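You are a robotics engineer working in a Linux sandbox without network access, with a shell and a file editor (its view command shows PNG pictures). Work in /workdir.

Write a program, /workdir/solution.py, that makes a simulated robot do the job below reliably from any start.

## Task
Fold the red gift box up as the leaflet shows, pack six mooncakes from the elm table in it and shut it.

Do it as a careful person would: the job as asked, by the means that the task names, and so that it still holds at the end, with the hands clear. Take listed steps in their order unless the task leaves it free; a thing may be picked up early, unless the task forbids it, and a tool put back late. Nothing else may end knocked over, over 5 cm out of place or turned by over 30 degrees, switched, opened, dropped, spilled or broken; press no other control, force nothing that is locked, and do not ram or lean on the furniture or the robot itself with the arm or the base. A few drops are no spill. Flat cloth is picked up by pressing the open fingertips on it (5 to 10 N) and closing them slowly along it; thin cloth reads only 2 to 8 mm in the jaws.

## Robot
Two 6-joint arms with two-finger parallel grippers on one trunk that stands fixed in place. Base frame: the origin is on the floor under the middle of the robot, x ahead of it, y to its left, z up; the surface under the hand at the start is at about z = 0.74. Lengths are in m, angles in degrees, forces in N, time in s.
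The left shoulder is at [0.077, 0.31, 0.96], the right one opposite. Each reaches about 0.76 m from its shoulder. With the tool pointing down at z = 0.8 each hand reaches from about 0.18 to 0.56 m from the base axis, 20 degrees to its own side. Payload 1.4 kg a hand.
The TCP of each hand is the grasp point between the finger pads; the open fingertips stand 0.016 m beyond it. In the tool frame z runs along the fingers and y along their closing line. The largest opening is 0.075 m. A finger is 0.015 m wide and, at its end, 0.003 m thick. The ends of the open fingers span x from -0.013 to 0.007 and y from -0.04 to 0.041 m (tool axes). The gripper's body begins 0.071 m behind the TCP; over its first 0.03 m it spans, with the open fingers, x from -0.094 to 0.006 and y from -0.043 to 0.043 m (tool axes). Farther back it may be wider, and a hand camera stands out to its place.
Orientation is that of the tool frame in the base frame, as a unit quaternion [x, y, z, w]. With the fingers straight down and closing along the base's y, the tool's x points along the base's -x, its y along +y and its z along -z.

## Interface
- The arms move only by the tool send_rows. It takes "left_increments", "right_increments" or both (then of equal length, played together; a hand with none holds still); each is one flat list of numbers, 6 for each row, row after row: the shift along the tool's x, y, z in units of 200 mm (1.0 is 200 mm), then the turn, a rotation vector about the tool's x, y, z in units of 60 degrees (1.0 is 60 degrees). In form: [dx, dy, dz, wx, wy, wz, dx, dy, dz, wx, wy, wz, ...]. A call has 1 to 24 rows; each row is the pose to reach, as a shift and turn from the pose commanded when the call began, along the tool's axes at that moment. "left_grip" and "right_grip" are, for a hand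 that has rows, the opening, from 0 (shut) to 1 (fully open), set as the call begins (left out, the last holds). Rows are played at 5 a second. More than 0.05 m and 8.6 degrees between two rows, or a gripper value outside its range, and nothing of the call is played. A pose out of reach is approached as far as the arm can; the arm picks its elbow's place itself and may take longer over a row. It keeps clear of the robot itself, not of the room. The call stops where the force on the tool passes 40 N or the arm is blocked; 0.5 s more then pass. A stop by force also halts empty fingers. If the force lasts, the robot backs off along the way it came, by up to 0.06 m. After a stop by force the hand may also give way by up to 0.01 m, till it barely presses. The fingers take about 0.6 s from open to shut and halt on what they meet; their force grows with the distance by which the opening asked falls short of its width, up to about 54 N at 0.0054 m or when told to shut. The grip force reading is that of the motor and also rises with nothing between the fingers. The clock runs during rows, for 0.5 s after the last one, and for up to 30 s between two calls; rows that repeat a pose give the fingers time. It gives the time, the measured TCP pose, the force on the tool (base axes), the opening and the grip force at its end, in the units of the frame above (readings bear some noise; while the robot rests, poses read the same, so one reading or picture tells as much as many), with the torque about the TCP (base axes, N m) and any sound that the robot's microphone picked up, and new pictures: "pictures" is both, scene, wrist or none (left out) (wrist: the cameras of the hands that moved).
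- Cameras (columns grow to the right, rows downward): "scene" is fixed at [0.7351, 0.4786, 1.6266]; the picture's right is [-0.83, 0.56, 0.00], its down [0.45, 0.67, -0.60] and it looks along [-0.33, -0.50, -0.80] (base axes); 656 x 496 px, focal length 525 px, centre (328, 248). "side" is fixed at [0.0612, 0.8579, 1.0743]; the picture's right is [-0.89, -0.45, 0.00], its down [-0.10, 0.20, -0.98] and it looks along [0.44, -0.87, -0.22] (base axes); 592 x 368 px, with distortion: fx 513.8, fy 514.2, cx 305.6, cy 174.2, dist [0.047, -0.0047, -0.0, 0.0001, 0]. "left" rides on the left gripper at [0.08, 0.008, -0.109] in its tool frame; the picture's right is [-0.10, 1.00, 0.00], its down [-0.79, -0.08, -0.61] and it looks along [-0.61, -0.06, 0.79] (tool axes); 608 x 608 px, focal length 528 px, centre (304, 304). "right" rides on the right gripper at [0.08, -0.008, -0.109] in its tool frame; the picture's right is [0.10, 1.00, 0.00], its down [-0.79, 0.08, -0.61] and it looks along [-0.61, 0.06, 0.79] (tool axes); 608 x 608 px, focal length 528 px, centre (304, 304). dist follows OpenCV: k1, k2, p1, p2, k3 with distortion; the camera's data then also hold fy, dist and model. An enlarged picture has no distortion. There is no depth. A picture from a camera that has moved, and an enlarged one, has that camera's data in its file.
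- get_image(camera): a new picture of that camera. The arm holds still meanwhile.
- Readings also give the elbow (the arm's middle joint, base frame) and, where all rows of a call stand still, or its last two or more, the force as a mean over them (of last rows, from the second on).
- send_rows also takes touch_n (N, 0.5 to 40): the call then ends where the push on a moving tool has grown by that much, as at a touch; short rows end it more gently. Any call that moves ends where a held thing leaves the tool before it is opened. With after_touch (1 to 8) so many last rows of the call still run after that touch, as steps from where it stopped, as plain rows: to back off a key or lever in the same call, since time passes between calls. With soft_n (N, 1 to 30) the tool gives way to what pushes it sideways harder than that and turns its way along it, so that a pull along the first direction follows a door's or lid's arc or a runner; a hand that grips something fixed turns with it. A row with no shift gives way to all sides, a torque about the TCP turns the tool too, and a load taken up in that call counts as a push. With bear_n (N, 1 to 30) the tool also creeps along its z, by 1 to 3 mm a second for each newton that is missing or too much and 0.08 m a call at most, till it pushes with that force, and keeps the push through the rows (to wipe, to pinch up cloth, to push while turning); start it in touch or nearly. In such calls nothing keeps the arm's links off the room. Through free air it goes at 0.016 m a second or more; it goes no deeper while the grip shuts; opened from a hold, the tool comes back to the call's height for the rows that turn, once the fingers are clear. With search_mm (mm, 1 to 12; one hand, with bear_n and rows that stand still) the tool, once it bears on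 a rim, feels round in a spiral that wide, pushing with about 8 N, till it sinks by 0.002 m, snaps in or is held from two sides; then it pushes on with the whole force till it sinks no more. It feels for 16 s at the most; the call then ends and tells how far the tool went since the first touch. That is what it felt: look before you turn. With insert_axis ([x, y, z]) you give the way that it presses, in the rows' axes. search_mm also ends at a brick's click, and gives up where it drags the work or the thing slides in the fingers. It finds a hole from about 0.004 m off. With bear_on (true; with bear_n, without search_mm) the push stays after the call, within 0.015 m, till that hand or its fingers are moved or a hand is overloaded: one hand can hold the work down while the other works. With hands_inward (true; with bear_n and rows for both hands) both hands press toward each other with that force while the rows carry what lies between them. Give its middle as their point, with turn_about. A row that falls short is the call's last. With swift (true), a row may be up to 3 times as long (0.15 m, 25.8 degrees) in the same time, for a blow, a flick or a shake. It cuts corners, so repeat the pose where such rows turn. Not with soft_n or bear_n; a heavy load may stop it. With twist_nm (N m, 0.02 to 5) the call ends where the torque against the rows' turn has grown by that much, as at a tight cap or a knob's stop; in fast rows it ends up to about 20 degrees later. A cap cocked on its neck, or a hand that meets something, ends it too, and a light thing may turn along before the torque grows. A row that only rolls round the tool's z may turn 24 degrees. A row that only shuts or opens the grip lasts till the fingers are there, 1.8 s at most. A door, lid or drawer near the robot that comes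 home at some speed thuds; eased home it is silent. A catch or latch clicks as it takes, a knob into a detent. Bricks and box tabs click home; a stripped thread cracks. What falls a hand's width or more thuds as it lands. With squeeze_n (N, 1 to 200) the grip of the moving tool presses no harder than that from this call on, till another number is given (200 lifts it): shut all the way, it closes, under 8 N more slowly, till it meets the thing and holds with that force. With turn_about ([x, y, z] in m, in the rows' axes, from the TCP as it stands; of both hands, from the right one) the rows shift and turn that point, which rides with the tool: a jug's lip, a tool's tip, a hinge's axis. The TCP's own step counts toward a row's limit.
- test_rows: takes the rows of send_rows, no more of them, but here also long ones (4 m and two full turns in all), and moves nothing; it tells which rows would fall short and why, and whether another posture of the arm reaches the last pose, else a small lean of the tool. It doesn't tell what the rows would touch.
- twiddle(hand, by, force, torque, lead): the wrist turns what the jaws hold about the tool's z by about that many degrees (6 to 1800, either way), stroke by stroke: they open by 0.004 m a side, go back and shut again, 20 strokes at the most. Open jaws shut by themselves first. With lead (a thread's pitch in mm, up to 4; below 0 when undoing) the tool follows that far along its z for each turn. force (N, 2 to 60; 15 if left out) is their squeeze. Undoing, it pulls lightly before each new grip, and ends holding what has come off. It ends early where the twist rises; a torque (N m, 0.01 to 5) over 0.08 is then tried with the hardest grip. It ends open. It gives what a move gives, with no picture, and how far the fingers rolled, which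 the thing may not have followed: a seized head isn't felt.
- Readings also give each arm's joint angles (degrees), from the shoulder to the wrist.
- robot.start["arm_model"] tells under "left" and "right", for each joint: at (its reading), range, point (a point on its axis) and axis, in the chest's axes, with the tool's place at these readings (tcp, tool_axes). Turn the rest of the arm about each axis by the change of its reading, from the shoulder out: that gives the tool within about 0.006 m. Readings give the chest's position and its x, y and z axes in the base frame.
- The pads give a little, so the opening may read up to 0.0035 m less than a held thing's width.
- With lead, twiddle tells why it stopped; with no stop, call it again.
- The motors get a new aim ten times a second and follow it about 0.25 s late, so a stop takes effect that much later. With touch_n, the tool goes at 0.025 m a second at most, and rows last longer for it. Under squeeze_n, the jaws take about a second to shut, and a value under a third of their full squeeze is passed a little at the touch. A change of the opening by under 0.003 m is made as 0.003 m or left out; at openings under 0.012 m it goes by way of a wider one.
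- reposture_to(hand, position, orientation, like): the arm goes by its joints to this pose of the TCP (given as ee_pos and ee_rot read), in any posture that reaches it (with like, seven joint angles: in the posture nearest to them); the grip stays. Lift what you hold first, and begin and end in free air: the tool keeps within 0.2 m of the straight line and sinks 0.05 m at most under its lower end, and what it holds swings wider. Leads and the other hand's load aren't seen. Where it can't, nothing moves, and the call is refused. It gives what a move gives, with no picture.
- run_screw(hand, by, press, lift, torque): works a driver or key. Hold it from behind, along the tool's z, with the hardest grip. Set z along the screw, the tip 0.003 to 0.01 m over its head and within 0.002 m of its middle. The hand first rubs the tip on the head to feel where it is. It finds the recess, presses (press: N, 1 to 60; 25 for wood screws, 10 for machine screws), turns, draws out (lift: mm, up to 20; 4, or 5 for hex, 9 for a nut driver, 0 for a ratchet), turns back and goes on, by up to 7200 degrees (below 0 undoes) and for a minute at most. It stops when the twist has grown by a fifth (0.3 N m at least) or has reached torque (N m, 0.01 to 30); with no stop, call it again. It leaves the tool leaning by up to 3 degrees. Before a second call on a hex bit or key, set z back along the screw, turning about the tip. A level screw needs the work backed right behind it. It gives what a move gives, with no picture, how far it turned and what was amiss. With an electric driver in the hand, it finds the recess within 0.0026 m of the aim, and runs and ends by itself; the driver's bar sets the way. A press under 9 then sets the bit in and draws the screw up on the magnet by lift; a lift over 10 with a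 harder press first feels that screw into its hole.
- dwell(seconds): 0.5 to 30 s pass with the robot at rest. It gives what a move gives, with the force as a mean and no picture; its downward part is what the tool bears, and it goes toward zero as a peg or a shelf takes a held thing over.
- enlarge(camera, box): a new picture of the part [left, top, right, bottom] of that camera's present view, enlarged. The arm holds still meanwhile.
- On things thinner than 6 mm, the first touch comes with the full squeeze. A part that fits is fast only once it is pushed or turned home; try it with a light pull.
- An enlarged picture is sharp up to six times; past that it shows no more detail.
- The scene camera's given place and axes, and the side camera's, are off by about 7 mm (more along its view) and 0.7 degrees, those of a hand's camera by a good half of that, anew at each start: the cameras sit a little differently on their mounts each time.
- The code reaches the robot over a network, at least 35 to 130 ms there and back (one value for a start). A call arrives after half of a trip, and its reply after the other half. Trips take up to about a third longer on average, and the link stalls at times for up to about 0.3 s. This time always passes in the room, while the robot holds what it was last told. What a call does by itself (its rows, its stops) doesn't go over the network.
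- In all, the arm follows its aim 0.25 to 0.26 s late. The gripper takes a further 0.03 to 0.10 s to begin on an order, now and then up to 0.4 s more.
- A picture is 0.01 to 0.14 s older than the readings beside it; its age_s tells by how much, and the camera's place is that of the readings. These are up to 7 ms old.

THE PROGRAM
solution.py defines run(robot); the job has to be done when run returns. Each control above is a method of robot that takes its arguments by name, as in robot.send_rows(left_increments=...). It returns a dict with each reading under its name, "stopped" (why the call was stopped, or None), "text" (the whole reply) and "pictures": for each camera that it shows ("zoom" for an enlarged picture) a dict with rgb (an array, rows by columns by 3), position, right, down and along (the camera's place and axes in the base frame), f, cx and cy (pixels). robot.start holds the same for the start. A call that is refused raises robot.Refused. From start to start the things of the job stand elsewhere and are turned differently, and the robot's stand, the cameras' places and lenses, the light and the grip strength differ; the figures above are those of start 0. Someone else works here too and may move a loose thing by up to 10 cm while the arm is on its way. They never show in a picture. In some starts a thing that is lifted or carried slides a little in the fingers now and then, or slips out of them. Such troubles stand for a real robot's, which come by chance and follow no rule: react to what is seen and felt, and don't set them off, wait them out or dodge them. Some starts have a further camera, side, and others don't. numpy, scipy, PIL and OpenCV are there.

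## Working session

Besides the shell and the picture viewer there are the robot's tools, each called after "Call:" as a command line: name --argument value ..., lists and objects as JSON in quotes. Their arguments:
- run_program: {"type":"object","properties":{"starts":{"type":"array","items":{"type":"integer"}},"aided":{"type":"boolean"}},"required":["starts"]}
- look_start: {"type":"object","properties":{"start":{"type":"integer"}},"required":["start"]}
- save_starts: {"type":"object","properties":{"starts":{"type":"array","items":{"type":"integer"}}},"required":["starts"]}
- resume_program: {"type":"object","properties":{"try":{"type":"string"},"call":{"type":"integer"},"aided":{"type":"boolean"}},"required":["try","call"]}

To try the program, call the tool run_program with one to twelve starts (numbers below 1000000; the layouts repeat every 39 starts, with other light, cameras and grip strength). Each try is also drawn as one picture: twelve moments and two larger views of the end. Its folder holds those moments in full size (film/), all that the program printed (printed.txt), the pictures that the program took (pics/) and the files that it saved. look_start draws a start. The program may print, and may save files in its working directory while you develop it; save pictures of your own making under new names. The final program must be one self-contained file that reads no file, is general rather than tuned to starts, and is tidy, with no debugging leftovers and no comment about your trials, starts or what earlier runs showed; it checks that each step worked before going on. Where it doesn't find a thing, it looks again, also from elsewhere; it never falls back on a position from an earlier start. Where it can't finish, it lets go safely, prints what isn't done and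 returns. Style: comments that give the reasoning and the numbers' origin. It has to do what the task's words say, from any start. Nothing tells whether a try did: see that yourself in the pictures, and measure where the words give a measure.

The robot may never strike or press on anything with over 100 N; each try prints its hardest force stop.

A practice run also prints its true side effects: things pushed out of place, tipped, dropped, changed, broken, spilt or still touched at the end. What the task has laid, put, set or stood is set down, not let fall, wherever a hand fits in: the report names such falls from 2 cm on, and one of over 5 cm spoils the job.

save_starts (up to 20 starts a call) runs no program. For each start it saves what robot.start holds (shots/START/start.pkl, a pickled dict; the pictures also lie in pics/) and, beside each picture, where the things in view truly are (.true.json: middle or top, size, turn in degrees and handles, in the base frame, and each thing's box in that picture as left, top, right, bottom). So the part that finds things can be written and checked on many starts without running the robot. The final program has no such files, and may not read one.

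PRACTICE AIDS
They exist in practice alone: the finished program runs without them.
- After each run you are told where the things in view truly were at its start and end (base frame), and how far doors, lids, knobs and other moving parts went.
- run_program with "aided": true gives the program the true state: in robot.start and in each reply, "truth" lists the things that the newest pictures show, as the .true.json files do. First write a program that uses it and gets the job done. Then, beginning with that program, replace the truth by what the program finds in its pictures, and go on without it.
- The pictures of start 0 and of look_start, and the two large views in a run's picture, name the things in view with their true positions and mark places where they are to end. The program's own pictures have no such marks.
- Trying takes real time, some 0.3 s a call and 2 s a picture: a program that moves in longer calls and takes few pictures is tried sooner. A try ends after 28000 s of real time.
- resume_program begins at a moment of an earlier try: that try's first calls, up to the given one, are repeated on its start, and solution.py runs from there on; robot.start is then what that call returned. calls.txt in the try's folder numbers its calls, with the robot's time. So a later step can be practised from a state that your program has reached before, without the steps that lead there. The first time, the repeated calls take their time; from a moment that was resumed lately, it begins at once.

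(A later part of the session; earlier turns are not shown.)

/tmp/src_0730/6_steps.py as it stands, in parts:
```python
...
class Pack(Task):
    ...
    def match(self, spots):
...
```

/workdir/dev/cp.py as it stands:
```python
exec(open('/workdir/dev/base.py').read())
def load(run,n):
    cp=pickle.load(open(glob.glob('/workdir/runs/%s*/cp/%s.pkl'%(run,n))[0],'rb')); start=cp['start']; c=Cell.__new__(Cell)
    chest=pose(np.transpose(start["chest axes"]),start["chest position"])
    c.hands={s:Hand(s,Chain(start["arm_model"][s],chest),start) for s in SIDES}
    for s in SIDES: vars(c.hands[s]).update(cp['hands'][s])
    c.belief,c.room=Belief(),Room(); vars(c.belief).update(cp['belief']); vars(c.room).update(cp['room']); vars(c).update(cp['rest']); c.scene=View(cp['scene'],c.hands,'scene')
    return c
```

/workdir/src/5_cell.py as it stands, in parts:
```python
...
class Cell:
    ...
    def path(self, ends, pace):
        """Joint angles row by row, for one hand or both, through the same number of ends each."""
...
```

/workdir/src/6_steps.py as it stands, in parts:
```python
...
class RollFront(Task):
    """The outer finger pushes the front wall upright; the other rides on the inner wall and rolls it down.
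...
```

```bash
cd /workdir; cat src/5_cell.py
```

```text
# ------------------------------------------------------------------------------------------------
# Moving the arms. Their joints are springs, so a push is asked for by commanding the joints beyond
# where they are to be. A pace is the most that a row may shift, turn, and change a joint.

QUICK, STEADY, SLOW, CREEP = (0.043, 7.6, 20), (0.02, 6.5, 12), (0.011, 5, 4), (0.006, 3, 3)
MOST_ROWS = 24
FULL_SQUEEZE = 200
# The room that a ball should have: the farther from the fingertips, the more an error of angle tells.
NEED = np.r_[np.interp(length(HAND[:, :3]), [0.01, 0.1], [0.002, 0.012]), np.full(len(ARM_RADII), 0.015)]
IS_FINGER, IS_END = (np.pad(flags, (0, len(ARM_RADII))) for flags in (JAW_OF != 0, FINGER_END))
ARMS_APART = 0.04
STRETCHED, SETTLING = 50, 3.5  # with its elbow straighter than this, an arm takes seconds to come to rest
ALL = slice(None)


def other(side):
    return SIDES[side == "left"]


class Key:
    """A pose of the fingertips in the box frame.

    With it go the opening, a push (at a point of the tip frame), the carton's shape meanwhile (its
    changed creases and the floor's motion), and the panels that the fingers may touch.
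    """

    def __init__(self, T, width=0.0, force=NONE, at=NONE, folds=(), touch=(), floor=np.eye(4)):
        self.T, self.width, self.force, self.at = T, width, np.asarray(force, float), at
        self.folds, self.touch, self.floor = dict(folds), touch, floor

    def but(self, by=NONE, back=0.0, **changes):
        """This key shifted, drawn back along the fingers, or otherwise changed."""
        return Key(**{**vars(self), "T": shift(by) @ self.T @ shift(-back * Z), **changes})

    def slack(self, by=NONE, back=0.0, **changes):
        return self.but(by, back, force=NONE, **changes)


class Batch:
    """Keys side by side as arrays."""

    def __init__(self, keys, folds):
        self.T, self.width, self.force, self.at, self.floor = (
            np.array([getattr(key, name) for key in keys]) for name in ("T", "width", "force", "at", "floor"))
        self.angles = np.array([list({**folds, **key.folds}.values()) for key in keys])
        self.touch = np.array([[name in key.touch for name in NAMES] for key in keys])

    def from_carton(self, centres, which, balls=ALL, berth=0):
        """For these keys, the least margin of balls (in the box frame) from the panels and the table."""
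        margins, berth = [], np.broadcast_to(berth, len(which))
        for part in np.array_split(np.arange(len(which)), len(which) // 100 + 1):
            index, at = which[part], centres[part]
            touch = self.touch[index, :, None]
            gaps = from_panels(self.floor[index, None] @ fold(self.angles[index]), at)
            gaps[touch & IS_FINGER[balls] | touch.any(1, keepdims=True) & IS_END[balls]] = 1
            gaps = np.minimum(gaps.min(1) - berth[part, None], np.where(IS_END[balls], 1, at[..., 2]))
            margins.append(((gaps - RADII[balls]) / NEED[balls]).min(1))
        return np.concatenate(margins)


class Hand:
    """An arm's latest readings, the pose that it has been told, and the joint angles meant by that."""

    def __init__(self, side, chain, start):
        self.side, self.chain = side, chain
        self.sign = np.sign(chain.point[0, 1])
        self.update(start)
        self.anchor()

    def update(self, reply):
        position, quaternion, self.width = (reply[f"{self.side}_{name}"] for name in ("ee_pos", "ee_rot", "width"))
        self.read = pose(Rotation.from_quat(quaternion).as_matrix(), position)
        q = self.chain.joints(self.read)
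        self.q = q if np.isfinite(q).all() else np.array(reply[f"{self.side}_joint angles"])[Chain.USED]

    def anchor(self):
        """Rows are relative, so taking the reading in free air for the command cancels sag and friction."""
        self.command = self.aim = self.q

    def rows(self, path):
        steps = inverse(self.chain.forward(self.command)[0]) @ self.chain.forward(path)[0]
        return np.hstack([steps[:, :3, 3] / 0.2, rotvec(steps) / np.radians(60)]).ravel().tolist()

    def rows_needed(self, a, b, pace):
        T = self.chain.forward(np.linspace(a, b, 9))[0]
        steps = inverse(T[:-1]) @ T[1:]
        sizes = 8 * length(steps[:, :3, 3]).max(), 8 * np.degrees(length(rotvec(steps))).max(), abs(b - a).max()
        return max(1, int(np.ceil(max(np.divide(sizes, pace)))))

    def slack(self, q, command):
        """The margin to the lag at which the arm counts as blocked: 0.125 m or 20.5 degrees at the tool."""
        lag = inverse(self.chain.forward(q)[0]) @ self.chain.forward(command)[0]
        return np.minimum((0.125 - length(lag[:, :3, 3])) / 0.015, (20.5 - np.degrees(length(rotvec(lag)))) / 3)

    def spare(self, q):
        """The margin to the joints' stops; a stretched elbow and a straight wrist are avoided too."""
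        spare = np.minimum(q - self.chain.range[:, 0], self.chain.range[:, 1] - q)
        return np.nan_to_num(((spare - [3, 3, 12, 3, 8, 3]) / [12, 12, 25, 12, 12, 12]).min(-1), nan=-9)


class Cell:
    """The robot, and all that it knows of the things before it."""

    def __init__(self, robot):
        self.robot, start = robot, robot.start
        chest = pose(np.transpose(start["chest axes"]), start["chest position"])
        self.hands = {side: Hand(side, Chain(start["arm_model"][side], chest), start) for side in SIDES}
        self.belief, self.room = Belief(), Room()
        views = {name: View(start["pictures"][name], self.hands, name) for name in ("scene", *SIDES)}
        self.mounts = {side: views[side].mount for side in SIDES}
        self.scene = views["scene"]
        self.belief.discover([self.belief.admit(view) for view in views.values()])
        self.clicks, self.goes, self.tried = 0, collections.Counter(), collections.Counter()

    def call(self, name, **arguments):
        try:
            reply = getattr(self.robot, name)(**arguments)
        except self.robot.Refused as refusal:
            raise Trouble(f"the robot refused a call: {refusal}") from refusal
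        for side, hand in self.hands.items():
            if f"{side}_ee_pos" in reply:
                hand.update(reply)
        self.clicks += str(reply.get("heard")).count("click")
        return reply

    def wait(self, seconds):
        self.call("dwell", seconds=seconds)

    # -- Between the box frame and the joints

    def tip(self, side):
        """Where the fingertips truly are, in the box frame."""
        hand, belief = self.hands[side], self.belief
        T = hand.chain.forward(hand.q + belief.joint_errors(hand, hand.q))[0]
        return inverse(belief.box) @ nudge(belief[side, "base"]) @ T @ TIP

    def centres(self, side, q, width):
        """The true centres of an arm's balls at joint readings."""
        hand = self.hands[side]
        centres = body_centres(hand.chain, q + self.belief.joint_errors(hand, q), width)
        return apply(nudge(self.belief[side, "base"]), centres)

    def standing(self, side):
        """An arm's balls as the robot checks them: where it is, and where it has been told to be."""
        hand = self.hands[side]
        return body_centres(hand.chain, np.array([hand.q, hand.command]), hand.width)

    def joints(self, side, batch, box, which=ALL):
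        """The joint readings at keys, and the commands that also give their pushes."""
        hand = self.hands[side]
        W = inverse(nudge(self.belief[side, "base"])) @ box @ batch.T[which]
        q = hand.chain.joints(W @ inverse(TIP))
        _, points, axes = hand.chain.forward(q)
        levers = cross(axes, apply(W, batch.at[which])[:, None] - points)
        q = q - self.belief.joint_errors(hand, q)
        return q, q + np.degrees((levers * rotate(box, batch.force[which])[:, None]).sum(-1) / STIFFNESS)

    def commands(self, side, keys):
        return self.joints(side, Batch(keys, self.belief.folds), self.belief.box)[1]

    def clearance(self, side, batch, which, box, q, command, cakes, berth=0):
        """The least margin from all things at each of these keys, and the balls that the robot checks.

        A berth is further room to keep in passing, as a panel may stand some degrees off.
        """
        centres = self.centres(side, q, batch.width[which])
        aimed = body_centres(self.hands[side].chain, command, batch.width[which])
        margins = [batch.from_carton(apply(inverse(box), centres), which, berth=berth),
                   ((from_trunk(aimed[:, :-4]) - RADII[:-4] - 0.006) / 0.02).min(1),
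                   (length(aimed[:, len(HAND) - 1, None] - aimed[:, -3:]).min(1) - 0.08) / 0.03,  # camera to upper arm
                   ((from_cakes(centres, cakes) - RADII - np.reshape(berth, (-1, 1)) / 2) / (NEED + 0.002)).min(1),
                   self.room.margin(centres)]
        return np.min(margins, 0), aimed

    # -- Rows

    def path(self, ends, pace):
        """Joint angles row by row, for one hand or both, through the same number of ends each."""
        paths = {side: [self.hands[side].command] for side in ends}
        for stage in zip(*ends.values()):
            count = max(self.hands[side].rows_needed(paths[side][-1], q, pace) for side, q in zip(ends, stage))
            for side, q in zip(ends, stage):
                paths[side] += list(np.linspace(paths[side][-1], q, count + 1)[1:])
        return {side: np.array(path[1:]) for side, path in paths.items()}

    def send(self, paths, options):
        """One call of rows. Gives the number of rows that are done."""
        rows = {f"{side}_increments": self.hands[side].rows(path) for side, path in paths.items()}
        reply = self.call("send_rows", **rows, **options)
        short = " ".join(text for name, text in reply.items() if "out of reach" in name)
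        by = re.search(r"take that pose.*short by ([\d.]+) m and ([\d.]+) deg", short)
        if by and float(by[1]) < 0.005 and float(by[2]) < 5:
            short = ""
        row = re.search(r"row (\d+)", reply["stopped"] or short)
        done = int(row[1]) - 1 if row else min(map(len, paths.values()))
        for side, path in paths.items() if done else ():
            self.hands[side].command = self.hands[side].aim = path[done - 1]
        if reply["stopped"]:
            # Any stop takes the push out of both hands.
            for hand in self.hands.values():
                hand.command = hand.q
        if short or reply["stopped"] and "left the tool" not in reply["stopped"]:
            raise Trouble(short or reply["stopped"])
        return done

    def play(self, paths, grips, holding=False, **options):
        """Play joint paths. Jaws that only slide off the card stop a call too; then it is taken up again."""
        options.update({f"{side}_grip": min(width / JAWS, 1.0) for side, width in grips.items()})
        for _ in range(12):
            count = min(map(len, paths.values()))
            done = self.send({side: path[:MOST_ROWS] for side, path in paths.items()}, options)
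            if done == count:
                return
            paths = {side: path[done:] for side, path in paths.items()}
            if done < MOST_ROWS:
                if holding:
                    raise Trouble("what was held has left the jaws")
                pushing = {side: [hand.aim] * (count - done) for side, hand in self.hands.items()
                           if abs(hand.aim - hand.command).max() > 1}
                paths = self.path({**pushing, **paths}, QUICK)
        raise Trouble("a move was stopped again and again")

    def both(self, keys, pace=SLOW, hold=0, grips=(), **options):
        """Lead hands through keys, as many for each, and stay for some rows at the last."""
        self.belief.suspect(name for side in keys for key in keys[side] for name in key.folds)
        ends = {side: self.commands(side, keys[side]) for side in keys}
        if not all(np.isfinite(q).all() for q in ends.values()):
            raise Trouble("a pose is out of reach")
        paths = {side: np.vstack([path] + [path[-1]] * hold) for side, path in self.path(ends, pace).items()}
        self.play(paths, dict(grips), **options)

    def do(self, side, *keys, pace=STEADY, grip=None, **options):
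        self.both({side: keys}, pace, grips={} if grip is None else {side: grip}, **options)

    def land(self, side, key):
        """Set the fingertips down before they push, or they would swing aside in the air."""
        self.do(side, key.slack(0.005 * Z), key.slack(-0.007 * Z), key, pace=SLOW)

    def pinch(self, side, key, thickness=CARD, squeeze=FULL_SQUEEZE):
        self.do(side, key, pace=CREEP, grip=0, squeeze_n=squeeze, hold=3 if squeeze == FULL_SQUEEZE else 8)
        self.check_grip(side, thickness)

    def check_grip(self, side, thickness=CARD):
        """The pads give, so a held thing reads somewhat thinner than it is."""
        if not max(0.3 * thickness, thickness - 0.009) < self.hands[side].width < thickness + 0.005:
            raise Trouble(f"the {side} jaws don't hold what they should")

    def let_go(self, side, key, width=0.026):
        self.do(side, key.slack(), grip=width, squeeze_n=FULL_SQUEEZE, hold=2)
        self.do(side, key.slack(back=0.05))

    # -- Through free air

    def route(self, side, key):
        """Rows to a key: straight by the joints where that is clear, else over the top or by the lookout."""
        hand, here, rival = self.hands[side], self.tip(side), self.standing(other(side))
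        width, box = max(hand.width, key.width), self.belief.box
        best = -np.inf, None
        for cost, height, aside in sorted((h + 0.15 * a, h, a) for h in (0, 0.08, 0.13, 0.19, 0.25) for a in (0, 1)):
            if best[0] > 0.8 - cost - 0.01:
                break
            stops = [Key(T).but(Z * (height - T[2, 3])) if height > T[2, 3] else None for T in (here, key.T)]
            stops = [stop for stop in (stops[0], aside and self.lookouts(side)[0], stops[1], key) if stop]
            ends = self.commands(side, stops)
            if not np.isfinite(ends[-1]).all():
                raise Trouble("a pose is out of reach")
            ends = {side: np.vstack([ends[:-1][hand.spare(ends[:-1]) > -0.2], ends[-1]])}
            probes = self.path(ends, (0.02, 10, 20))[side]
            probes = probes[1:-2] if len(probes) > 3 else probes[-1:]
            tips = (inverse(box) @ hand.chain.forward(probes)[0] @ TIP)[:, :3, 3]
            berth = np.clip(0.4 * cdist(tips, [here[:3, 3], key.T[:3, 3]]).min(1) - 0.006, 0, 0.02)
            margins, aimed = self.clearance(side, Batch([Key(key.T, width)], self.belief.folds), np.zeros(len(probes), int),
                                            box, probes, probes, self.room.all_cakes(box), berth)
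            score = min(margins.min(), between(aimed, rival) / ARMS_APART, 0.8) - cost
            if score > best[0]:
                best = score, ends
        return self.path(best[1], QUICK)[side]

    def travel(self, keys):
        """Bring hands to keys in free air: together where they keep apart, else one after the other."""
        keys = {side: key for side, key in keys.items() if abs(self.hands[side].width - key.width) > 0.004
                or not abs(self.commands(side, [key]) - self.hands[side].command).max() < 1.5}
        paths = {side: self.route(side, key) for side, key in keys.items()}
        if not paths:
            return
        count = max(map(len, paths.values())) + 1
        paths = {side: np.pad(path, ((0, count - len(path)), (0, 0)), "edge") for side, path in paths.items()}
        if len(paths) == 2:
            a, b = (body_centres(self.hands[side].chain, path, JAWS) for side, path in paths.items())
            gaps = list(map(between, a, b))
            if min(gaps) < min(2 * ARMS_APART, gaps[0], gaps[-1]) - 0.005:
                swap = min(between(a, b[0]), between(a[-1], b)) < min(between(a[0], b), between(a, b[-1]), ARMS_APART)
                for side in list(keys)[::-1 if swap else 1]:
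                    self.travel({side: keys[side]})
                return
        self.play(paths, {side: key.width for side, key in keys.items()}, squeeze_n=FULL_SQUEEZE)
        if min(self.hands[side].q[2] for side in keys) < STRETCHED:
            self.wait(SETTLING)
        for side in keys:
            self.hands[side].anchor()

    def back_off(self):
        """After any trouble: take the push away, open the jaws, and draw the fingers out the way they point."""
        for hand in self.hands.values():
            hand.aim = hand.command
        for side in sorted(SIDES, key=lambda side: -self.tip(side)[2, 3]):
            here = Key(self.tip(side))
            if here.T[2, 3] > 0.2:
                continue
            with contextlib.suppress(Trouble):
                self.do(side, here, grip=max(self.hands[side].width + 0.008, 0.024), squeeze_n=FULL_SQUEEZE, hold=2)
            for away in (here.but(back=0.06), here.but(0.06 * Z)):
                with contextlib.suppress(Trouble):
                    self.do(side, away)
                    self.hands[side].anchor()
                    break

    # -- Looking

    def picture(self, camera):
        return View(self.call("get_image", camera=camera)["pictures"][camera], self.hands, camera)

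    def close_up(self):
        """The scene camera's view of the carton and a hand's breadth around it."""
        camera = self.belief.camera(self.scene)[0]
        pixels = self.scene.project(camera, apply(self.belief.motions()[RIM_PANEL], RIM_AT))
        margin = 0.06 * self.scene.f / length(camera[:3, 3] - self.belief.box[:3, 3])
        box = np.r_[np.maximum(pixels.min(0) - margin, 0), np.minimum(pixels.max(0) + margin, self.scene.size)]
        if min(box[2:] - box[:2]) < 60:
            return self.picture("scene")
        return View(self.call("enlarge", camera="scene", box=box.tolist())["pictures"]["zoom"], self.hands, "scene")

    def gaze(self, side, position, target, roll=0):
        """The key with the fingertips at a place, and a target in the part of the picture that they leave free."""
        mount = inverse(TIP) @ self.mounts[side]
        own, eye = aim(rotate(mount, [0, -0.33, 1]), rotate(mount, Y)), position
        for _ in range(3):
            T = pose(aim(target - eye, Z) @ turn(Z, roll) @ own.T, position)
            eye = apply(T, mount[:3, 3])
        return Key(inverse(self.belief.box) @ T, JAWS)

    def roomiest(self, side, keys, bonus=None, rival=None):
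        """Keys in free air, best first, and clear of the other arm if they can be; none touches a thing."""
        batch, box = Batch(keys, self.belief.folds), self.belief.box
        q = self.joints(side, batch, box)[0]
        spare = self.hands[side].spare(q)
        which = np.flatnonzero(spare > 0)
        if not len(which):
            return []
        margins, centres = self.clearance(side, batch, which, box, q[which], q[which], self.room.all_cakes(box))
        margins = np.minimum(np.minimum(margins / 2, spare[which]), 1)
        gaps = [between(arm, rival) for arm in centres] if rival is not None else 1
        worth = margins + np.minimum(np.divide(gaps, ARMS_APART), 2) + (bonus(centres) if bonus else 0)
        return [keys[which[k]] for k in np.argsort(-worth, kind="stable") if margins[k] > 0.2]

    def lookouts(self, side, rival=None):
        """Places by the arm's own shoulder from which it sees the box, clear of what the other arm will sweep."""
        box, sign = self.belief.box, self.hands[side].sign
        keys = [self.gaze(side, np.array([x, sign * y, z]), apply(box, 0.04 * Y))
                for z, x, y in grid((0.98, 1.05), (0.26, 0.32, 0.21), (0.25, 0.33, 0.18, 0.41))]
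        eye = self.scene.given[:3, 3]
        sights = unit(apply(box, grid((-0.12, 0.12), (-0.14, 0, 0.14, 0.26), [0.02])) - eye)

        def bonus(centres):
            """The arm shouldn't hide the box from the scene camera either."""
            offsets = length(cross(sights[:, None, None], centres[:, COARSE] - eye))
            return (offsets > RADII[COARSE] + 0.015).all(-1).mean(0)

        return self.roomiest(side, keys, bonus, rival) or keys

    def look(self, went_well):
        """Stand back and find the box, its creases and the cakes; from other places too if need be."""
        for attempt in range(5):
            lookouts = {side: self.lookouts(side) for side in sorted(SIDES, key=lambda side: -self.tip(side)[2, 3])}
            try:
                self.travel({side: keys[attempt * 3 % len(keys)] for side, keys in lookouts.items()})
            except Trouble:
                self.back_off()
                continue
            views = [self.picture("scene") if attempt else self.close_up()] + [self.picture(side) for side in SIDES]
            trial = copy.deepcopy(self.belief)
            if trial.follow([trial.admit(view) for view in views], 12 if went_well else 3) > 0.5 - 0.04 * attempt:
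                self.belief = trial
                # Once the lid has been pushed over them, the cakes are out of sight and out of reach.
                for view in views if not self.goes["ShutLid"] else ():
                    self.room.notice(trial, view)
                return
        raise Trouble("the box can't be found")

    def seek_cakes(self):
        """While a cake is missing, look at the table part by part; an arm at its lookout hides what is below it."""
        room, choice = self.room, 5 * self.goes["search"]
        self.goes["search"] += 1
        for x, side in itertools.product((room.edge + 0.09, 0.56), SIDES[::-1]):
            if not room.missing:
                break
            sign = self.hands[side].sign
            target = np.array([x, sign * 0.28, TABLE])
            keys = self.roomiest(side, [self.gaze(side, target - 0.27 * heading(sign * azimuth, tilt), target, sign * roll)
                                        for azimuth, tilt, roll in grid((0, 30, 60, 90, 120), (35, 20), (0, 45, 90))])
            if keys:
                self.travel({other(side): self.lookouts(other(side))[0], side: keys[choice % len(keys)]})
                for camera in (side, "scene"):
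                    room.notice(self.belief, self.belief.admit(self.picture(camera)))

    def glance(self, side):
        """From close by, correct the hand's place against the box, and notice if someone has moved it."""
        self.belief.loosen(0.002, 0.5)
        for _ in range(2):
            seen, due = self.belief.adjust(self.belief.admit(self.picture(side)), 0.012)
            if seen >= 0.35 * due - 4:
                return
            self.wait(SETTLING)
            self.hands[side].anchor()
        raise Trouble("the box isn't where it was")

    def calibrate(self):
        """Look at the flat blank from differently turned wrists, which shows each joint's true zero."""
        for _ in range(3):
            self.travel({side: self.lookouts(side)[0] for side in SIDES})
            self.belief = belief = Belief()
            views = [belief.admit(self.picture(name)) for name in ("scene", *SIDES)]
            if belief.discover(views) < 0.35:
                continue
            first = belief.admit(self.close_up())
            belief.adjust(first, 0.05)
            for side in SIDES:
                box, sign = belief.box, self.hands[side].sign
                for azimuth, tilt, roll in ((-80, 35, 0), (-5, 35, -35), (-40, 55, 40)):
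                    keys = [self.gaze(side, box[:3, 3] - distance * heading(sign * (azimuth + a), tilt + t),
                                      apply(box, 0.04 * Y), sign * (roll + r))
                            for distance, a, t, r in grid((0.23, 0.29), (0, -20, 20), (0, -12, 12), (0, -25, 25))]
                    for key in self.roomiest(side, keys, rival=self.standing(other(side)))[:1]:
                        with contextlib.suppress(Trouble):
                            self.travel({side: key})
                        views.append(self.picture(side))
                self.travel({side: self.lookouts(side)[0]})
            # The pictures only fit together if nobody has moved the blank meanwhile.
            last = belief.admit(self.close_up())
            before, after = (np.divide(*np.sum(belief.support([view]), 1) + [0, 1]) for view in (first, last))
            if after < 0.7 * before:
                continue
            for side in SIDES:
                own = [view for view in views if view.hand and view.hand.side == side]
                belief.see_fingertips(own)
                for view in own:
                    belief.adjust(belief.admit(view), 0.05)
            self.room.survey(belief, views)
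            for view in views:
                self.room.notice(belief, view)
            return
        raise Trouble("the flat box can't be found")


# ------------------------------------------------------------------------------------------------
# Choosing how to do a step. A task spans a grid of ways; each way is a list of keys, and its score
# is its least margin from joint stops and from things (1 is ample, 0 touches) less a cost.

Way = collections.namedtuple("Way", "score task side how swept")


class Task:
    sides, grid = SIDES, []
    helper = None               # what the other hand does meanwhile
    together = [(ALL, ALL)]     # which keys of the two fall in the same time
    place = (0.41, 0.01, 172)   # where both wrists reach round the box best, for this step and the next ones

    def __init__(self, cell):
        self.cell, self.name = cell, type(self).__name__

    @property
    def folds(self):
        return self.cell.belief.folds

    def keys(self, *how):
        raise NotImplementedError

    def cost(self, *how):
        return 0.0

    def obstacles(self, box):
        return self.cell.room.all_cakes(box)

    def drafts(self):
        """What holds wherever the box stands: the ways' keys, their costs, and how the hand fits the carton."""
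        hows = list(itertools.product(*self.grid))
        batch = Batch([key for how in hows for key in self.keys(*how)], self.folds)
        balls, index = COARSE[COARSE < len(HAND)], np.arange(len(batch.T))
        centres = hand_centres(batch.T, batch.width)
        fit = batch.from_carton(centres[:, balls], index, balls)
        return (hows, batch, index.reshape(len(hows), -1), fit.reshape(len(hows), -1).min(1),
                np.array([self.cost(*how) for how in hows]), centres[:, BULK])

    def ways(self, box, side, count, rival=None):
        """The best few ways for a hand, if need be beside the other arm; one that has failed counts for less."""
        cell, hand, (hows, batch, index, fit, costs, bulk) = self.cell, self.cell.hands[side], self.drafts
        q, command = cell.joints(side, batch, box)
        # A fingertip can't land beside the table.
        landing = np.where(batch.T[:, 2, 3] < 0.008, apply(box, batch.T[:, :3, 3])[:, 0] - cell.room.edge, 1)
        reach = np.min([hand.spare(q), hand.spare(command), (landing - batch.width / 4) / 0.015], 0)
        hard = (reach > -1) & (length(batch.force) > 9)
        reach[hard] = np.minimum(reach[hard], hand.slack(q[hard], command[hard]))
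        margins = rough = np.minimum(reach[index].min(1), fit)
        if rival is not None:
            gaps = cdist(apply(box, bulk).reshape(-1, 3), rival[:, 0, COARSE].mean(0)) - GIRTH[COARSE]
            gaps = (gaps.min(1).reshape(len(hows), -1, len(BULK)) - GIRTH[BULK]).min((1, 2))
            rough = np.minimum(margins, gaps / (2.5 * ARMS_APART))
        costs = costs + [0.25 * cell.tried[self.name, side, how] for how in hows]
        best = [k for k in np.argsort(costs - np.minimum(rough, 1) - 0.02 * np.minimum(rough, 3))[:count]
                if margins[k] > -1]
        if not best:
            return []
        which = index[best].ravel()
        clear, aimed = cell.clearance(side, batch, which, box, q[which], command[which], self.obstacles(box))
        margins = np.minimum(margins[best], clear.reshape(len(best), -1).min(1))
        scores = np.minimum(margins, 1) + 0.02 * np.minimum(margins, 3) - costs[best]
        swept = np.concatenate([aimed, body_centres(hand.chain, q[which], batch.width[which])], 1)
        swept = swept.reshape(len(best), -1, 2, len(RADII), 3)
        return [Way(scores[k], self, side, hows[best[k]], swept[k]) for k in np.argsort(-scores)]

    def plan(self, box, count=40):
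        """The best score with the box at a pose, the way that has it, and the helper's way."""
        best = -9, None, None
        for side in self.sides:
            ways = [way for way in self.ways(box, side, count) if way.score > best[0]]
            if ways and not self.helper:
                best = ways[0].score, ways[0], None
            elif ways:
                aids = self.helper.ways(box, other(side), count, ways[0].swept[self.together[0][0]])
                for way, aid in itertools.product(ways[:8], aids):
                    if min(way.score, aid.score) > best[0]:
                        gap = min(between(way.swept[own], aid.swept[its]) for own, its in self.together)
                        score = min(way.score, aid.score, gap / ARMS_APART)
                        best = max(best, (score, way, aid), key=lambda plan: plan[0])
        return best

    def approach(self, way, aid):
        """Bring the hands to their first keys, let the helper take hold, and give the keys as now seen."""
        cell, idle = self.cell, other(way.side)
        cell.travel({idle: self.helper.keys(*aid.how)[0] if aid else cell.lookouts(idle, way.swept)[0],
                     way.side: self.keys(*way.how)[0]})
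        if aid:
            cell.glance(aid.side)
            self.helper.take_hold(aid)
        cell.glance(way.side)
        return self.keys(*way.how)
```

```bash
cd /workdir; cat /tmp/w2.py; cat /tmp/w1.py; python3 /tmp/w2.py "('wing',-1)" 103 2>&1 | cut -c1-260 | head -40; python3 /tmp/w1.py 103 | cut -c1-200
```

```text
import pickle,glob,re,os,sys
for run in sys.argv[2:]:
    run='/workdir/runs/'+run; last=None; o=[]
    for f in sorted(glob.glob(run+'/rec/*look*')):
        d=pickle.load(open(f,'rb')); t=d['views'][-1]['truth']['now'].get(eval(sys.argv[1]),0)
        if last is None or abs(t-last)>0.25: o.append('%s:%.1f'%(str(d['task']).replace(' ','').replace("'",''),t))
        last=t
    print(os.path.basename(run),' '.join(o))
import pickle,glob,re,os,sys
for run in sorted(sum((glob.glob('/workdir/runs/%s_*'%a) for a in sys.argv[1:]),[])):
    out=open(run+'/out.txt').read(); m=re.search(r'^ShutLid@(\d+)',out,re.M)
    if not m: continue
    n=int(m[1]); f=glob.glob(run+'/rec/%04d_*'%n)
    t=pickle.load(open(f[0],'rb'))['views'][-1]['truth']['now']
    sides=re.findall(r'^(s[NF]|u\w*)@\d+ [\d.]+ (\w)\w+ (\(.*?\))',out,re.M)
    after=[re.findall(r's%s(\d+)'%k,x)[0] for k in 'NF' for x in re.findall(r'^s%s@.*?\n  look@[^\n]*'%k,out,re.M|re.S)[-1:] for x in [x.split('look@')[-1]]]
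    print(os.path.basename(run),' '.join('%s %.1f'%(k[0][0]+'NF'[k[1]<0],t[k]) for k in [('side',1),('side',-1),('wing',1),('wing',-1)]),'shut goes',len(re.findall(r'^ShutLid@',out,re.M)),'after fold',after,' '.join(a+b+c.replace(' ','') for a,b,c in sides if a!='sN'))
103 
103_start117 sN 88.6 sF 90.4 wN 84.8 wF 86.1 shut goes 6 after fold ['86', '88'] sFl(-0.045,35,-1)
103_start118 sN 88.8 sF 89.7 wN 84.8 wF 86.2 shut goes 1 after fold ['86', '87'] sFl(0,20,-1) sFl(0,20,-1)
103_start119 sN 88.6 sF 88.6 wN 85.4 wF 86.0 shut goes 1 after fold ['80', '88'] sFl(0,35,-1)
103_start120 sN 88.5 sF 88.5 wN 85.2 wF 86.2 shut goes 1 after fold ['87', '88'] sFl(0.045,35,-1) uNr(0,0,-1)
103_start121 sN 88.6 sF 89.2 wN 85.1 wF 86.1 shut goes 1 after fold ['86', '88'] sFl(0,35,-1)
103_start122 sN 88.5 sF 91.0 wN 85.4 wF 86.4 shut goes 1 after fold ['86', '89'] sFl(0,35,-1) sFl(-0.045,20,-1)
103_start123 sN 88.6 sF 88.6 wN 85.0 wF 86.7 shut goes 1 after fold ['87', '81'] sFl(0,35,-1) sFl(-0.045,20,-1) uFr(0,-20,1)
103_start124 sN 88.6 sF 89.8 wN 85.0 wF 86.1 shut goes 1 after fold ['86', '88'] sFr(0,0,1) sFr(0,0,1)
103_start64 sN 88.5 sF 88.6 wN 85.4 wF 85.6 shut goes 1 after fold ['86', '89'] sFr(0.045,-35,1) sFl(0,35,-1)
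103_start65 sN 88.6 sF 88.6 wN 85.0 wF 86.1 shut goes 1 after fold ['86', '87'] sFl(0,35,-1)
```

```bash
cd /workdir; cat dev/seg.py | head -70; cat /tmp/m2.py
```

```text
# seg.py RUN TASKREGEX nth from to : lines of a task, compact
import sys,re
def seg(run,task,nth=0,lo=0,hi=99,width=130):
    L=open('/workdir/runs/%s/calls.log'%run).read().split('\n')
    idx=[i for i,l in enumerate(L) if re.match('## +'+task+'@',l)]
    if len(idx)<=nth: return
    i=idx[nth]; out=[]; print(run[-3:],L[i][3:].split('[real')[0])
    for l in L[i+1:]:
        if re.match('## +look',l): out.append(re.sub(r' t=.*\) (fr)',r' \1',l)[3:]); break
        if l.startswith('##') or 'get_image' in l or 'enlarge' in l: continue
        l=re.sub(r'stopped in row (\d+) \((.)\w+ hand\): the (held|force|arm).*',r'STOP\1\2 \3',l)
        l=re.sub(r'\.(?=[ \]])','',l); l=re.sub(r'\[ +','[',l); l=re.sub(r' +',' ',l); l=re.sub(r'^(\d+) \d+ ',r'\1 ',l).replace('-0 ','0 ').replace('-0]','0]').replace("{'seconds': ","").replace('-0,','0,').replace('-0)','0)')
        l=re.sub(r'([lr])\[\d+\] ',r'\1',l)
        out.append(l)
    for l in out[lo:hi]: print('  ',l[:width])
if __name__=='__main__':
    a=sys.argv; 
    for run in a[1].split(','): seg(run if '_' in run else a[1].split('_')[0]+'_start'+run,a[2],*map(int,a[3:]))
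exec(open('/workdir/dev/cp.py').read())
for run,n,T in [('099_start87',38,RaiseSides),('099_start92',38,RaiseSides),('099_start94',20,RaiseSides),('099_start91',144,CreaseRim),('099_start92',236,RollFront),('099_start87',547,ShutLid),('099_start87',572,ShutLid),('099_start91',517,ShutLid)]:
    c=load(run,n); c.tried.clear(); t=T(c); s,w,a=t.plan(c.belief.box); print(run,n,t.name,round(s,2),w.side,w.how,round(w.score,2),a.how,round(a.score,2))
    if s<GOOD:
        m=better_place(c,t,s); print('   ->',m and (m[0].goal[:2,3],yaw_of(m[0].goal)%360,t.plan(m[0].goal)[0]))
    if T is ShutLid:
        print('    ',[round(between(w.swept[o],a.swept[i])*1000) for o,i in t.together], t.helper.keys(*a.how).__len__())
        G=np.array([[between(x,y) for y in a.swept] for x in w.swept])*1000; print(G[1].round()); print(G[2:6,11].round())
```

```bash
cd /workdir; python3 dev/seg.py 103_start64 RollFront 0 20 75 150; python3 dev/seg.py 103_start65 RollFront 0 22 60 150
```

```text
t64 RollFront@210 0.58 left (20, -1) (0.058, 42, 270, 0)  
   233 l[1 -61 4] w24.6 F[-1 -2 1] B(-17,-1,0) fr89 
   234 l[0 -65 5] w19.0 F[1 -2 0] B(-18,0,0) in86 ri80 STOP2l held
   235 l[1 -64 5] w19.0 F[0 0 2] r[-4 62 3] w59.2 F[-4 -3 13] B(-18,0,0) 
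   236 l[0 -66 5] w19.0 F[-1 1 0] B(-18,0,0) 
   237 l[-1 -69 5] w12.8 F[-1 -1 1] B(-18,0,0) in108 ri70 STOP2l held
   238 l[1 -70 5] w12.8 F[0 -1 0] r[-5 63 3] w59.4 F[-4 -2 16] B(-17,1,0) 
   239 l[1 -70 5] w12.8 F[0 0 0] B(-17,1,0) 
   240 l[0 -70 5] w8.8 F[0 1 0] B(-17,1,0) 
   241 l[1 -70 5] w14.0 F[-1 1 0] B(-17,1,0) 
   242 l[2 -70 24] w14.0 F[0 -1 -1] B(-17,1,0) 
   243 l[3 -70 24] w9.0 F[0 0 0] B(-17,1,0) in110 
   244 l[3 -70 24] w8.6 F[0 0 1] B(-17,1,0) 
   245 l[3 -70 22] w8.6 F[0 1 4] B(-17,1,0) 
   246 l[4 -70 21] w8.6 F[-1 1 8] B(-17,1,0) 
   247 l[5 -70 19] w8.6 F[-1 1 13] B(-17,1,0) 
   248 l[6 -71 18] w8.6 F[-1 0 18] B(-17,1,0) 
   249 l[3 -70 23] w8.6 F[4 -1 3] B(-17,1,-1) 
   250 l[6 -71 20] w13.6 F[0 0 0] B(-17,1,-1) in108 
   251 l[3 -71 8] w13.6 F[0 0 1] B(-17,1,-1) 
   252 l[3 -70 8] w8.8 F[2 -1 2] B(-16,1,-1) 
   253 l[3 -70 8] w13.8 F[0 0 1] B(-16,1,-1) 
   254 l[3 -70 25] w13.8 F[1 -1 -1] B(-16,1,-1) 
   255 l[2 -70 25] w8.6 F[-1 1 1] B(-16,1,-1) in111 
   256 l[2 -70 25] w8.6 F[1 1 0] B(-16,1,-1) 
   257 l[3 -70 23] w8.6 F[-1 1 5] B(-16,1,-1) 
   258 l[4 -70 22] w8.6 F[-1 1 10] B(-16,1,-1) 
   259 l[5 -70 20] w8.8 F[-1 1 14] B(-16,1,-1) 
   260 l[6 -71 19] w8.8 F[-2 2 17] B(-16,1,-1) ri72 in108 
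   261 l[2 -70 24] w8.8 F[1 0 3] B(-16,1,-1) 
   262 l[3 -70 24] w13.8 F[1 -1 1] B(-16,1,-1) ri70 
   263 l[2 -70 8] w13.8 F[0 -1 0] B(-16,1,-1) 
   264 l[2 -69 7] w8.6 F[0 1 1] B(-16,1,-1) 
   265 l[3 -70 5] w13.6 F[0 0 1] B(-16,1,-1) 
   266 l[2 -70 25] w13.6 F[0 1 0] B(-16,1,-1) 
   267 l[2 -69 25] w8.6 F[1 -1 -1] B(-16,1,-1) in111 
   268 l[2 -69 25] w8.6 F[0 0 0] B(-16,1,-1) 
   269 l[3 -70 23] w8.6 F[0 1 4] B(-16,1,-1) 
   270 l[4 -70 22] w8.6 F[0 1 8] B(-16,1,-1) 
   271 l[5 -70 20] w8.6 F[0 1 14] B(-15,1,-1) 
   272 l[6 -70 19] w8.6 F[-1 1 18] B(-15,1,-1) 
   273 l[3 -69 24] w8.6 F[2 0 2] B(-15,1,-1) 
   274 l[3 -70 22] w13.6 F[0 0 1] B(-15,1,-1) in108 
   275 l[3 -72 24] w25.6 F[0 0 -1] B(-15,1,-1) 
   276 l[17 -71 73] w25.6 F[-2 2 -1] B(-15,1,-1) 
   277 l[1 -69 59] w0.0 F[0 0 1] B(-15,1,-1) 
   278 l[3 -68 43] w0.0 F[-1 1 17] B(-15,1,-1) 
   279 dwell 1} fr90 ri70 in107 feN90 feF90 beN87 beF87
   280 l[2 -69 72] w0.0 F[1 0 -1] B(-15,1,-1) 
   281 r[5 62 66] w59.6 F[-1 -1 -1] B(-15,1,-1) 
   282 l[3 -70 71] w24.0 F[0 0 0] B(-15,1,-1) 
   283 l[24 -70 125] w24.0 F[1 0 -2] B(-15,1,-1) sN88 
   284 r[8 66 62] w67.6 F[0 0 0] B(-15,1,-1) 
   285 r[9 103 103] w67.6 F[1 0 0] B(-15,1,-1) 
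   286 l[162 -250 242] w75.0 F[2 1 -3] r[156 248 241] w74.6 F[1 0 1] B(-15,1,-1) 
     look@289 fr90 ri70 in107 sN88 sF89 feN90 feF90 beN87 beF87 | err(15,4,-0.3)  STALE? in=59 VISION FAIL cakes 6+0
t65 RollFront@217 0.70 left (20, -1) (0.058, 42, 270, 0)  
   242 l[-3 -67 10] w20.4 F[-1 -3 6] B(-2,-3,0) in77 ri85 
   243 l[-3 -68 10] w20.4 F[-1 -1 5] B(-2,-3,0) 
   244 l[-3 -70 10] w14.5 F[-2 -1 6] B(-2,-3,0) in98 ri73 
   245 l[-4 -70 11] w14.5 F[-4 -1 2] B(-2,-3,0) 
   246 l[-3 -70 10] w13.7 F[-1 -1 3] B(-2,-3,0) in100 
   247 l[2 -70 7] w14.4 F[0 0 1] B(-1,-3,0) 
   248 l[2 -69 19] w14.2 F[-1 1 -3] B(-1,-3,0 t4) ba4 
   249 l[2 -69 19] w13.4 F[-2 1 -1] B(-1,-3,0 t4) 
   250 l[2 -69 19] w13.3 F[-2 0 -2] B(-1,-3,0 t5) 
   251 l[3 -70 15] w13.1 F[-2 0 0] B(-1,-3,0 t3) in102 ri71 
   252 l[6 -71 7] w13.1 F[-3 0 4] B(0,-3,0) ba1 
   253 l[4 -70 8] w13.0 F[2 -1 0] B(0,-3,0) 
   254 l[4 -70 8] w13.0 F[1 -1 0] B(0,-3,0) 
   255 l[3 -70 7] w13.0 F[1 -2 3] B(0,-3,0) 
   256 l[4 -72 7] w8.6 F[2 -2 2] B(0,-3,0) in109 
   257 l[3 -71 7] w13.6 F[0 0 0] B(0,-3,0) 
   258 l[4 -70 23] w13.6 F[0 -1 0] B(0,-3,0) 
   259 l[4 -72 22] w8.8 F[-1 0 0] B(0,-3,0) ri69 in111 fr90 
   260 l[5 -72 22] w8.8 F[-1 0 0] B(0,-3,0) 
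   261 l[5 -72 22] w8.8 F[0 -1 4] B(0,-3,0) 
   262 l[6 -72 21] w8.8 F[-1 0 10] B(0,-3,0) 
   263 l[7 -74 20] w8.8 F[0 0 16] B(0,-3,0) 
   264 l[9 -74 19] w8.8 F[-1 0 22] B(0,-3,0) ri71 in109 
   265 l[5 -72 22] w8.8 F[1 0 0] B(0,-3,0) 
   266 l[11 -73 19] w13.8 F[1 -1 0] B(0,-3,0) 
   267 l[7 -70 5] w13.8 F[1 0 2] B(0,-3,0) in107 
   268 l[7 -72 5] w8.6 F[0 0 2] B(0,-3,0) in109 
   269 l[7 -72 5] w13.6 F[0 0 1] B(0,-3,0) in98 ri81 
   270 l[6 -70 22] w13.6 F[0 0 0] B(0,-3,0) click, click
   271 l[6 -72 22] w8.9 F[1 0 -1] B(0,-2,0) 
   272 l[6 -72 22] w8.9 F[1 0 0] B(0,-2,0) 
   273 l[6 -72 22] w8.9 F[-2 0 -1] B(0,-2,0) 
   274 l[8 -71 22] w13.9 F[1 -1 0] B(0,-2,0) 
   275 l[5 -70 22] w25.9 F[0 1 -1] B(0,-2,0) 
   276 l[19 -69 72] w25.9 F[-1 0 -2] B(0,-2,0) 
   277 r[3 64 68] w59.8 F[1 0 -2] B(0,-2,0) sN88 
   278 l[231 -222 241] w74.9 F[0 -1 0] r[43 241 240] w74.6 F[1 0 0] B(0,-2,0) 
     look@281 fr89 ri81 in98 sN88 sF87 feN90 feF90 beN87 beF86 | err(-5,2,0.3)   cakes 6+0
```

```bash
cd /workdir; python3 dev/seg.py 103_start64 RollFront 0 0 20 150;  python3 dev/seg.py 103_start64 RollFront 2 14 70 150; grep -n "RollFront\|Carry" runs/103_start64/out.txt | cut -c1-200
```

```text
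t64 RollFront@210 0.58 left (20, -1) (0.058, 42, 270, 0)  
   211 l[-2 -150 85] w44.8 F[0 -1 1] r[1 61 76] w59.6 F[2 0 0] B(-15,-3,0) 
   213 r[-1 58 3] w59.6 F[-2 1 17] B(-17,-2,0) 
   215 l[-1 -126 31] w44.6 F[-1 -1 -1] B(-16,-2,0) fr27 
   216 l[2 -62 46] w44.8 F[0 -7 1] B(-16,-2,0) ri66 fr91 feN95 feF90 
   217 l[1 -57 42] w44.8 F[2 -5 3] B(-16,-2,0) ri70 
   218 l[1 -58 42] w42.4 F[0 -6 1] B(-16,-2,0) 
   219 l[2 -54 37] w42.2 F[1 -6 2] B(-16,-1,0) ri85 in4 
   220 l[1 -56 36] w38.0 F[-1 -5 1] B(-16,-1,0) ri88 
   221 l[1 -54 32] w37.6 F[0 -7 4] B(-16,-1,0) ri96 in9 
   222 l[2 -55 31] w34.8 F[1 -5 4] B(-16,-1,0) ri98 
   223 l[2 -55 28] w34.0 F[2 -5 8] B(-16,-1,0) in15 feN93 
   224 l[2 -56 28] w32.4 F[1 -5 9] B(-16,-1,0) in17 
   225 l[2 -57 27] w30.8 F[0 -5 12] B(-16,-1,0) in21 feN91 
   226 l[2 -57 23] w29.8 F[0 -3 10] B(-16,-1,0) in30 
   227 l[-2 -60 25] w26.8 F[-1 0 0] B(-18,-1,0) in37 STOP2l held
   228 l[0 -59 18] w26.8 F[1 -4 9] r[-3 62 2] w59.4 F[-1 0 16] B(-18,-1,0) in42 
   229 l[2 -59 3] w26.8 F[-1 -3 8] B(-18,-1,0) in55 
   230 l[2 -59 3] w26.8 F[0 -3 4] B(-18,-1,0) 
   231 l[1 -59 4] w26.8 F[0 -2 2] B(-18,-1,0) 
   232 l[1 -60 4] w24.8 F[-1 -2 4] B(-18,-1,0) in59 
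t64 RollFront@375 0.76 left (0, -1) (0.058, 30, 270, 180)  
   392 l[3 -61 3] w26.6 F[0 -2 2] B(-16,-2,1) in76 ri78 
   393 l[3 -61 3] w26.6 F[1 -3 2] B(-16,-2,1) 
   394 l[3 -61 3] w26.6 F[-1 -1 2] B(-16,-2,1) 
   395 l[3 -63 3] w22.6 F[1 -3 2] B(-16,-2,1) in81 fr88 
   396 l[3 -64 3] w22.4 F[-1 0 1] B(-16,-2,1) ri80 
   397 l[4 -65 3] w18.8 F[1 -1 1] B(-16,-2,1) in108 fr90 ri70 
   398 l[4 -69 4] w18.8 F[0 0 0] B(-16,-2,1) 
   399 l[4 -70 3] w12.8 F[-1 0 0] B(-16,-2,1) 
   400 l[4 -70 3] w12.8 F[0 1 0] B(-16,-2,1) 
   401 l[4 -71 3] w8.8 F[1 -1 -1] B(-16,-1,1) 
   402 l[4 -71 3] w14.0 F[1 -1 0] B(-16,-1,1) 
   403 l[4 -70 23] w14.0 F[0 -1 0] B(-16,-1,1) 
   404 l[5 -71 24] w9.0 F[1 -1 0] B(-16,-1,1) in111 
   405 l[4 -71 24] w9.0 F[0 -1 0] B(-16,-1,1) 
   406 l[4 -71 23] w9.0 F[-1 0 4] B(-16,-1,1) 
   407 l[4 -71 20] w9.2 F[0 0 9] B(-16,-1,1) ri80 in100 click, click
   408 l[5 -70 23] w9.2 F[1 -2 0] B(-16,-1,1) 
   409 l[5 -70 22] w14.4 F[-1 0 0] B(-16,-1,1) in98 
   410 l[4 -70 25] w26.4 F[1 0 0] B(-16,-1,1) 
   411 l[4 -69 74] w26.4 F[-3 1 0] B(-16,-1,1) 
   412 r[3 55 72] w59.6 F[1 1 0] B(-16,-2,1) 
   413 l[188 -277 241] w74.8 F[1 0 1] r[139 220 240] w74.6 F[-1 1 0] B(-16,-2,1) 
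     look@416 fr89 ri80 in98 sN88 sF89 feN90 feF90 beN87 beF86 | err(16,2,-0.6)   cakes 6+0
10:Carry@74 1.04 left (('side', 1), 0, 0, 1)  -> (0.39,0.00,164) [real 197 cpu 8]
14:Carry@102 1.05 right (('side', 1), 0, 0, -1)  -> (0.42,0.00,180) [real 276 cpu 11]
26:RollFront@210 0.58 left (20, -1) (0.058, 42, 270, 0)  [real 654 cpu 20]
32:RollFront@289 0.52 left (0, -1) (0.058, 42, 270, 0)  [real 898 cpu 22]
35:Carry@364 1.05 left (('side', 1), 0, 0, 1)  -> (0.39,-0.03,180) [real 1126 cpu 26]
37:RollFront@375 0.76 left (0, -1) (0.058, 30, 270, 180)  [real 1152 cpu 28]
40:Carry@416 1.05 left ('front', 0, 0, -1)  -> (0.42,0.03,180) [real 1274 cpu 32]
44:Carry@450 1.04 left ('front', 0, 0, -1)  -> (0.39,0.06,140) [real 1373 cpu 37]
48:Carry@479 1.04 left ('front', 0, 0, -1)  -> (0.42,0.06,164) [real 1470 cpu 42]
```

```bash
cd /workdir; cat > /tmp/clk.py <<'E'
# where in RollFront did the click come
import re,glob,sys,os
for run in sorted(sum((glob.glob('/workdir/runs/%s_*'%a) for a in sys.argv[1:]),[])):
    L=open(run+'/calls.log').read().split('\n')
    heads=[i for i,l in enumerate(L) if re.match('## +RollFront@',l)]
    for i in heads:
        seg=[]
        for l in L[i+1:]:
            if re.match('## +look',l): break
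            if l.startswith('##') or 'get_image' in l: continue
            seg.append(l)
        k=[n for n,l in enumerate(seg) if 'click' in l]
        def short(l):
            l=re.sub(r'stopped in row.*','',l); l=re.sub(r'\.(?=[ \]])','',l); l=re.sub(r'\[ +','[',l); l=re.sub(r' +',' ',l)
            m=re.search(r'l\[\d+\] (\[.*?\]) w([\d.]+) F(\[.*?\])',l)
            return ('z%s w%s F%s'%(m[1].strip('[]').split()[2],m[2],m[3].strip('[]').split()[2]) if m else l[:20])+' '+''.join(re.findall(r'(?:ri|in)\d+',l))
        print(os.path.basename(run),re.sub(r'.*left ','',L[i].split('[real')[0]).replace(' ',''),len(seg),(k[0],' | '.join(short(l) for l in seg[k[0]-2:k[0]+1])) if k else None)
E
python3 /tmp/clk.py 100 103
```

```text
100_start63 (20,-1)(0.058,42,270,0) 48 (42, 'z7 w13.8 F0  | z7 w8.9 F2 ri72 | z7 w13.9 F0 in98ri81')
100_start64 (0,-1)(0.058,42,270,0) 39 (31, 'z23 w9.0 F0  | z22 w9.0 F4  | z19 w9.2 F10 ri81in100')
100_start65 (0,-1)(0.058,30,270,180) 71 None
100_start65 (20,-1)(0.058,42,270,0) 61 None
100_start65 (20,-1)(0.058,42,270,0) 62 None
100_start65 (20,-1)(0.058,30,270,180) 62 None
100_start65 (0,-1)(0.058,42,270,0) 72 None
100_start67 (0,-1)(0.058,30,270,180) 31 (25, 'z4 w13.8 F0  | z4 w9.0 F1 in109 | z4 w14.1 F-1 in98ri81')
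100_start68 (0,-1)(0.058,42,270,0) 28 (21, 'z4 w20.8 F1 in78ri86 | z3 w20.5 F-0  | z4 w12.9 F1 in97ri82')
100_start70 (20,-1)(0.058,42,270,0) 30 (24, 'z5 w13.4 F2  | z6 w8.6 F1 ri75 | z6 w13.8 F1 in98ri81')
100_start72 (0,-1)(0.058,30,270,180) 32 (25, 'z4 w20.7 F1 ri86 | z4 w20.7 F1  | z4 w13.2 F-1 in98ri81')
100_start76 (20,-1)(0.058,42,270,0) 36 (28, 'z25 w9.2 F1  | z24 w9.2 F3 ri72in108 | z22 w9.2 F8 ri80in100')
100_start77 (0,-1)(0.058,30,270,180) 27 (20, 'z4 w20.1 F3 in80ri84 | z4 w19.8 F-0  | z4 w12.9 F0 in98ri81')
100_start92 (20,-1)(0.058,42,270,0) 40 (32, 'z21 w8.9 F10  | z19 w9.1 F14 ri78in102 | z17 w9.1 F18 ri80in100')
103_start117 (0,-1)(0.058,30,270,180) 33 (27, 'z4 w12.7 F-0  | z4 w9.0 F0  | z4 w14.0 F-0 in98ri81')
103_start118 (0,-1)(0.058,30,270,180) 42 (34, 'z21 w9.0 F4  | z20 w9.0 F9 ri72in108 | z18 w9.0 F15 ri80in100')
103_start119 (20,-1)(0.058,42,270,0) 74 None
103_start119 (0,-1)(0.058,30,270,180) 35 (25, 'z4 w8.7 F1 in109ri71 | z3 w13.7 F0 in98ri80 | z21 w13.7 F-0 ')
103_start120 (20,-1)(0.058,42,270,0) 42 (34, 'z27 w9.0 F-0  | z26 w9.0 F4  | z24 w9.2 F10 ri80in100')
103_start121 (0,-1)(0.058,30,270,180) 32 (26, 'z3 w14.0 F1  | z4 w9.2 F1 in105ri76 | z4 w14.0 F1 in98ri81')
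103_start122 (0,-1)(0.058,42,270,0) 60 (54, 'z17 w9.0 F20 ri75in105 | z19 w9.0 F2  | z17 w13.8 F1 ri81in98')
103_start123 (0,-1)(0.058,30,270,180) 23 None
103_start123 (0,-1)(0.058,30,270,180) 55 (49, 'z20 w9.0 F20 ri74in106 | z21 w9.0 F2  | z21 w14.0 F0 ri81in98')
103_start124 (20,-1)(0.058,42,270,0) 36 (29, 'z6 w21.3 F1 ri87 | z6 w20.5 F-1 in78 | z6 w12.7 F0 in97ri82')
103_start64 (20,-1)(0.058,42,270,0) 75 None
103_start64 (0,-1)(0.058,42,270,0) 71 None
103_start64 (0,-1)(0.058,30,270,180) 37 (29, 'z24 w9.0 F0  | z23 w9.0 F4  | z20 w9.2 F9 ri80in100')
103_start65 (20,-1)(0.058,42,270,0) 60 (50, 'z5 w8.6 F2 in109 | z5 w13.6 F1 in98ri81 | z22 w13.6 F-0 ')
```

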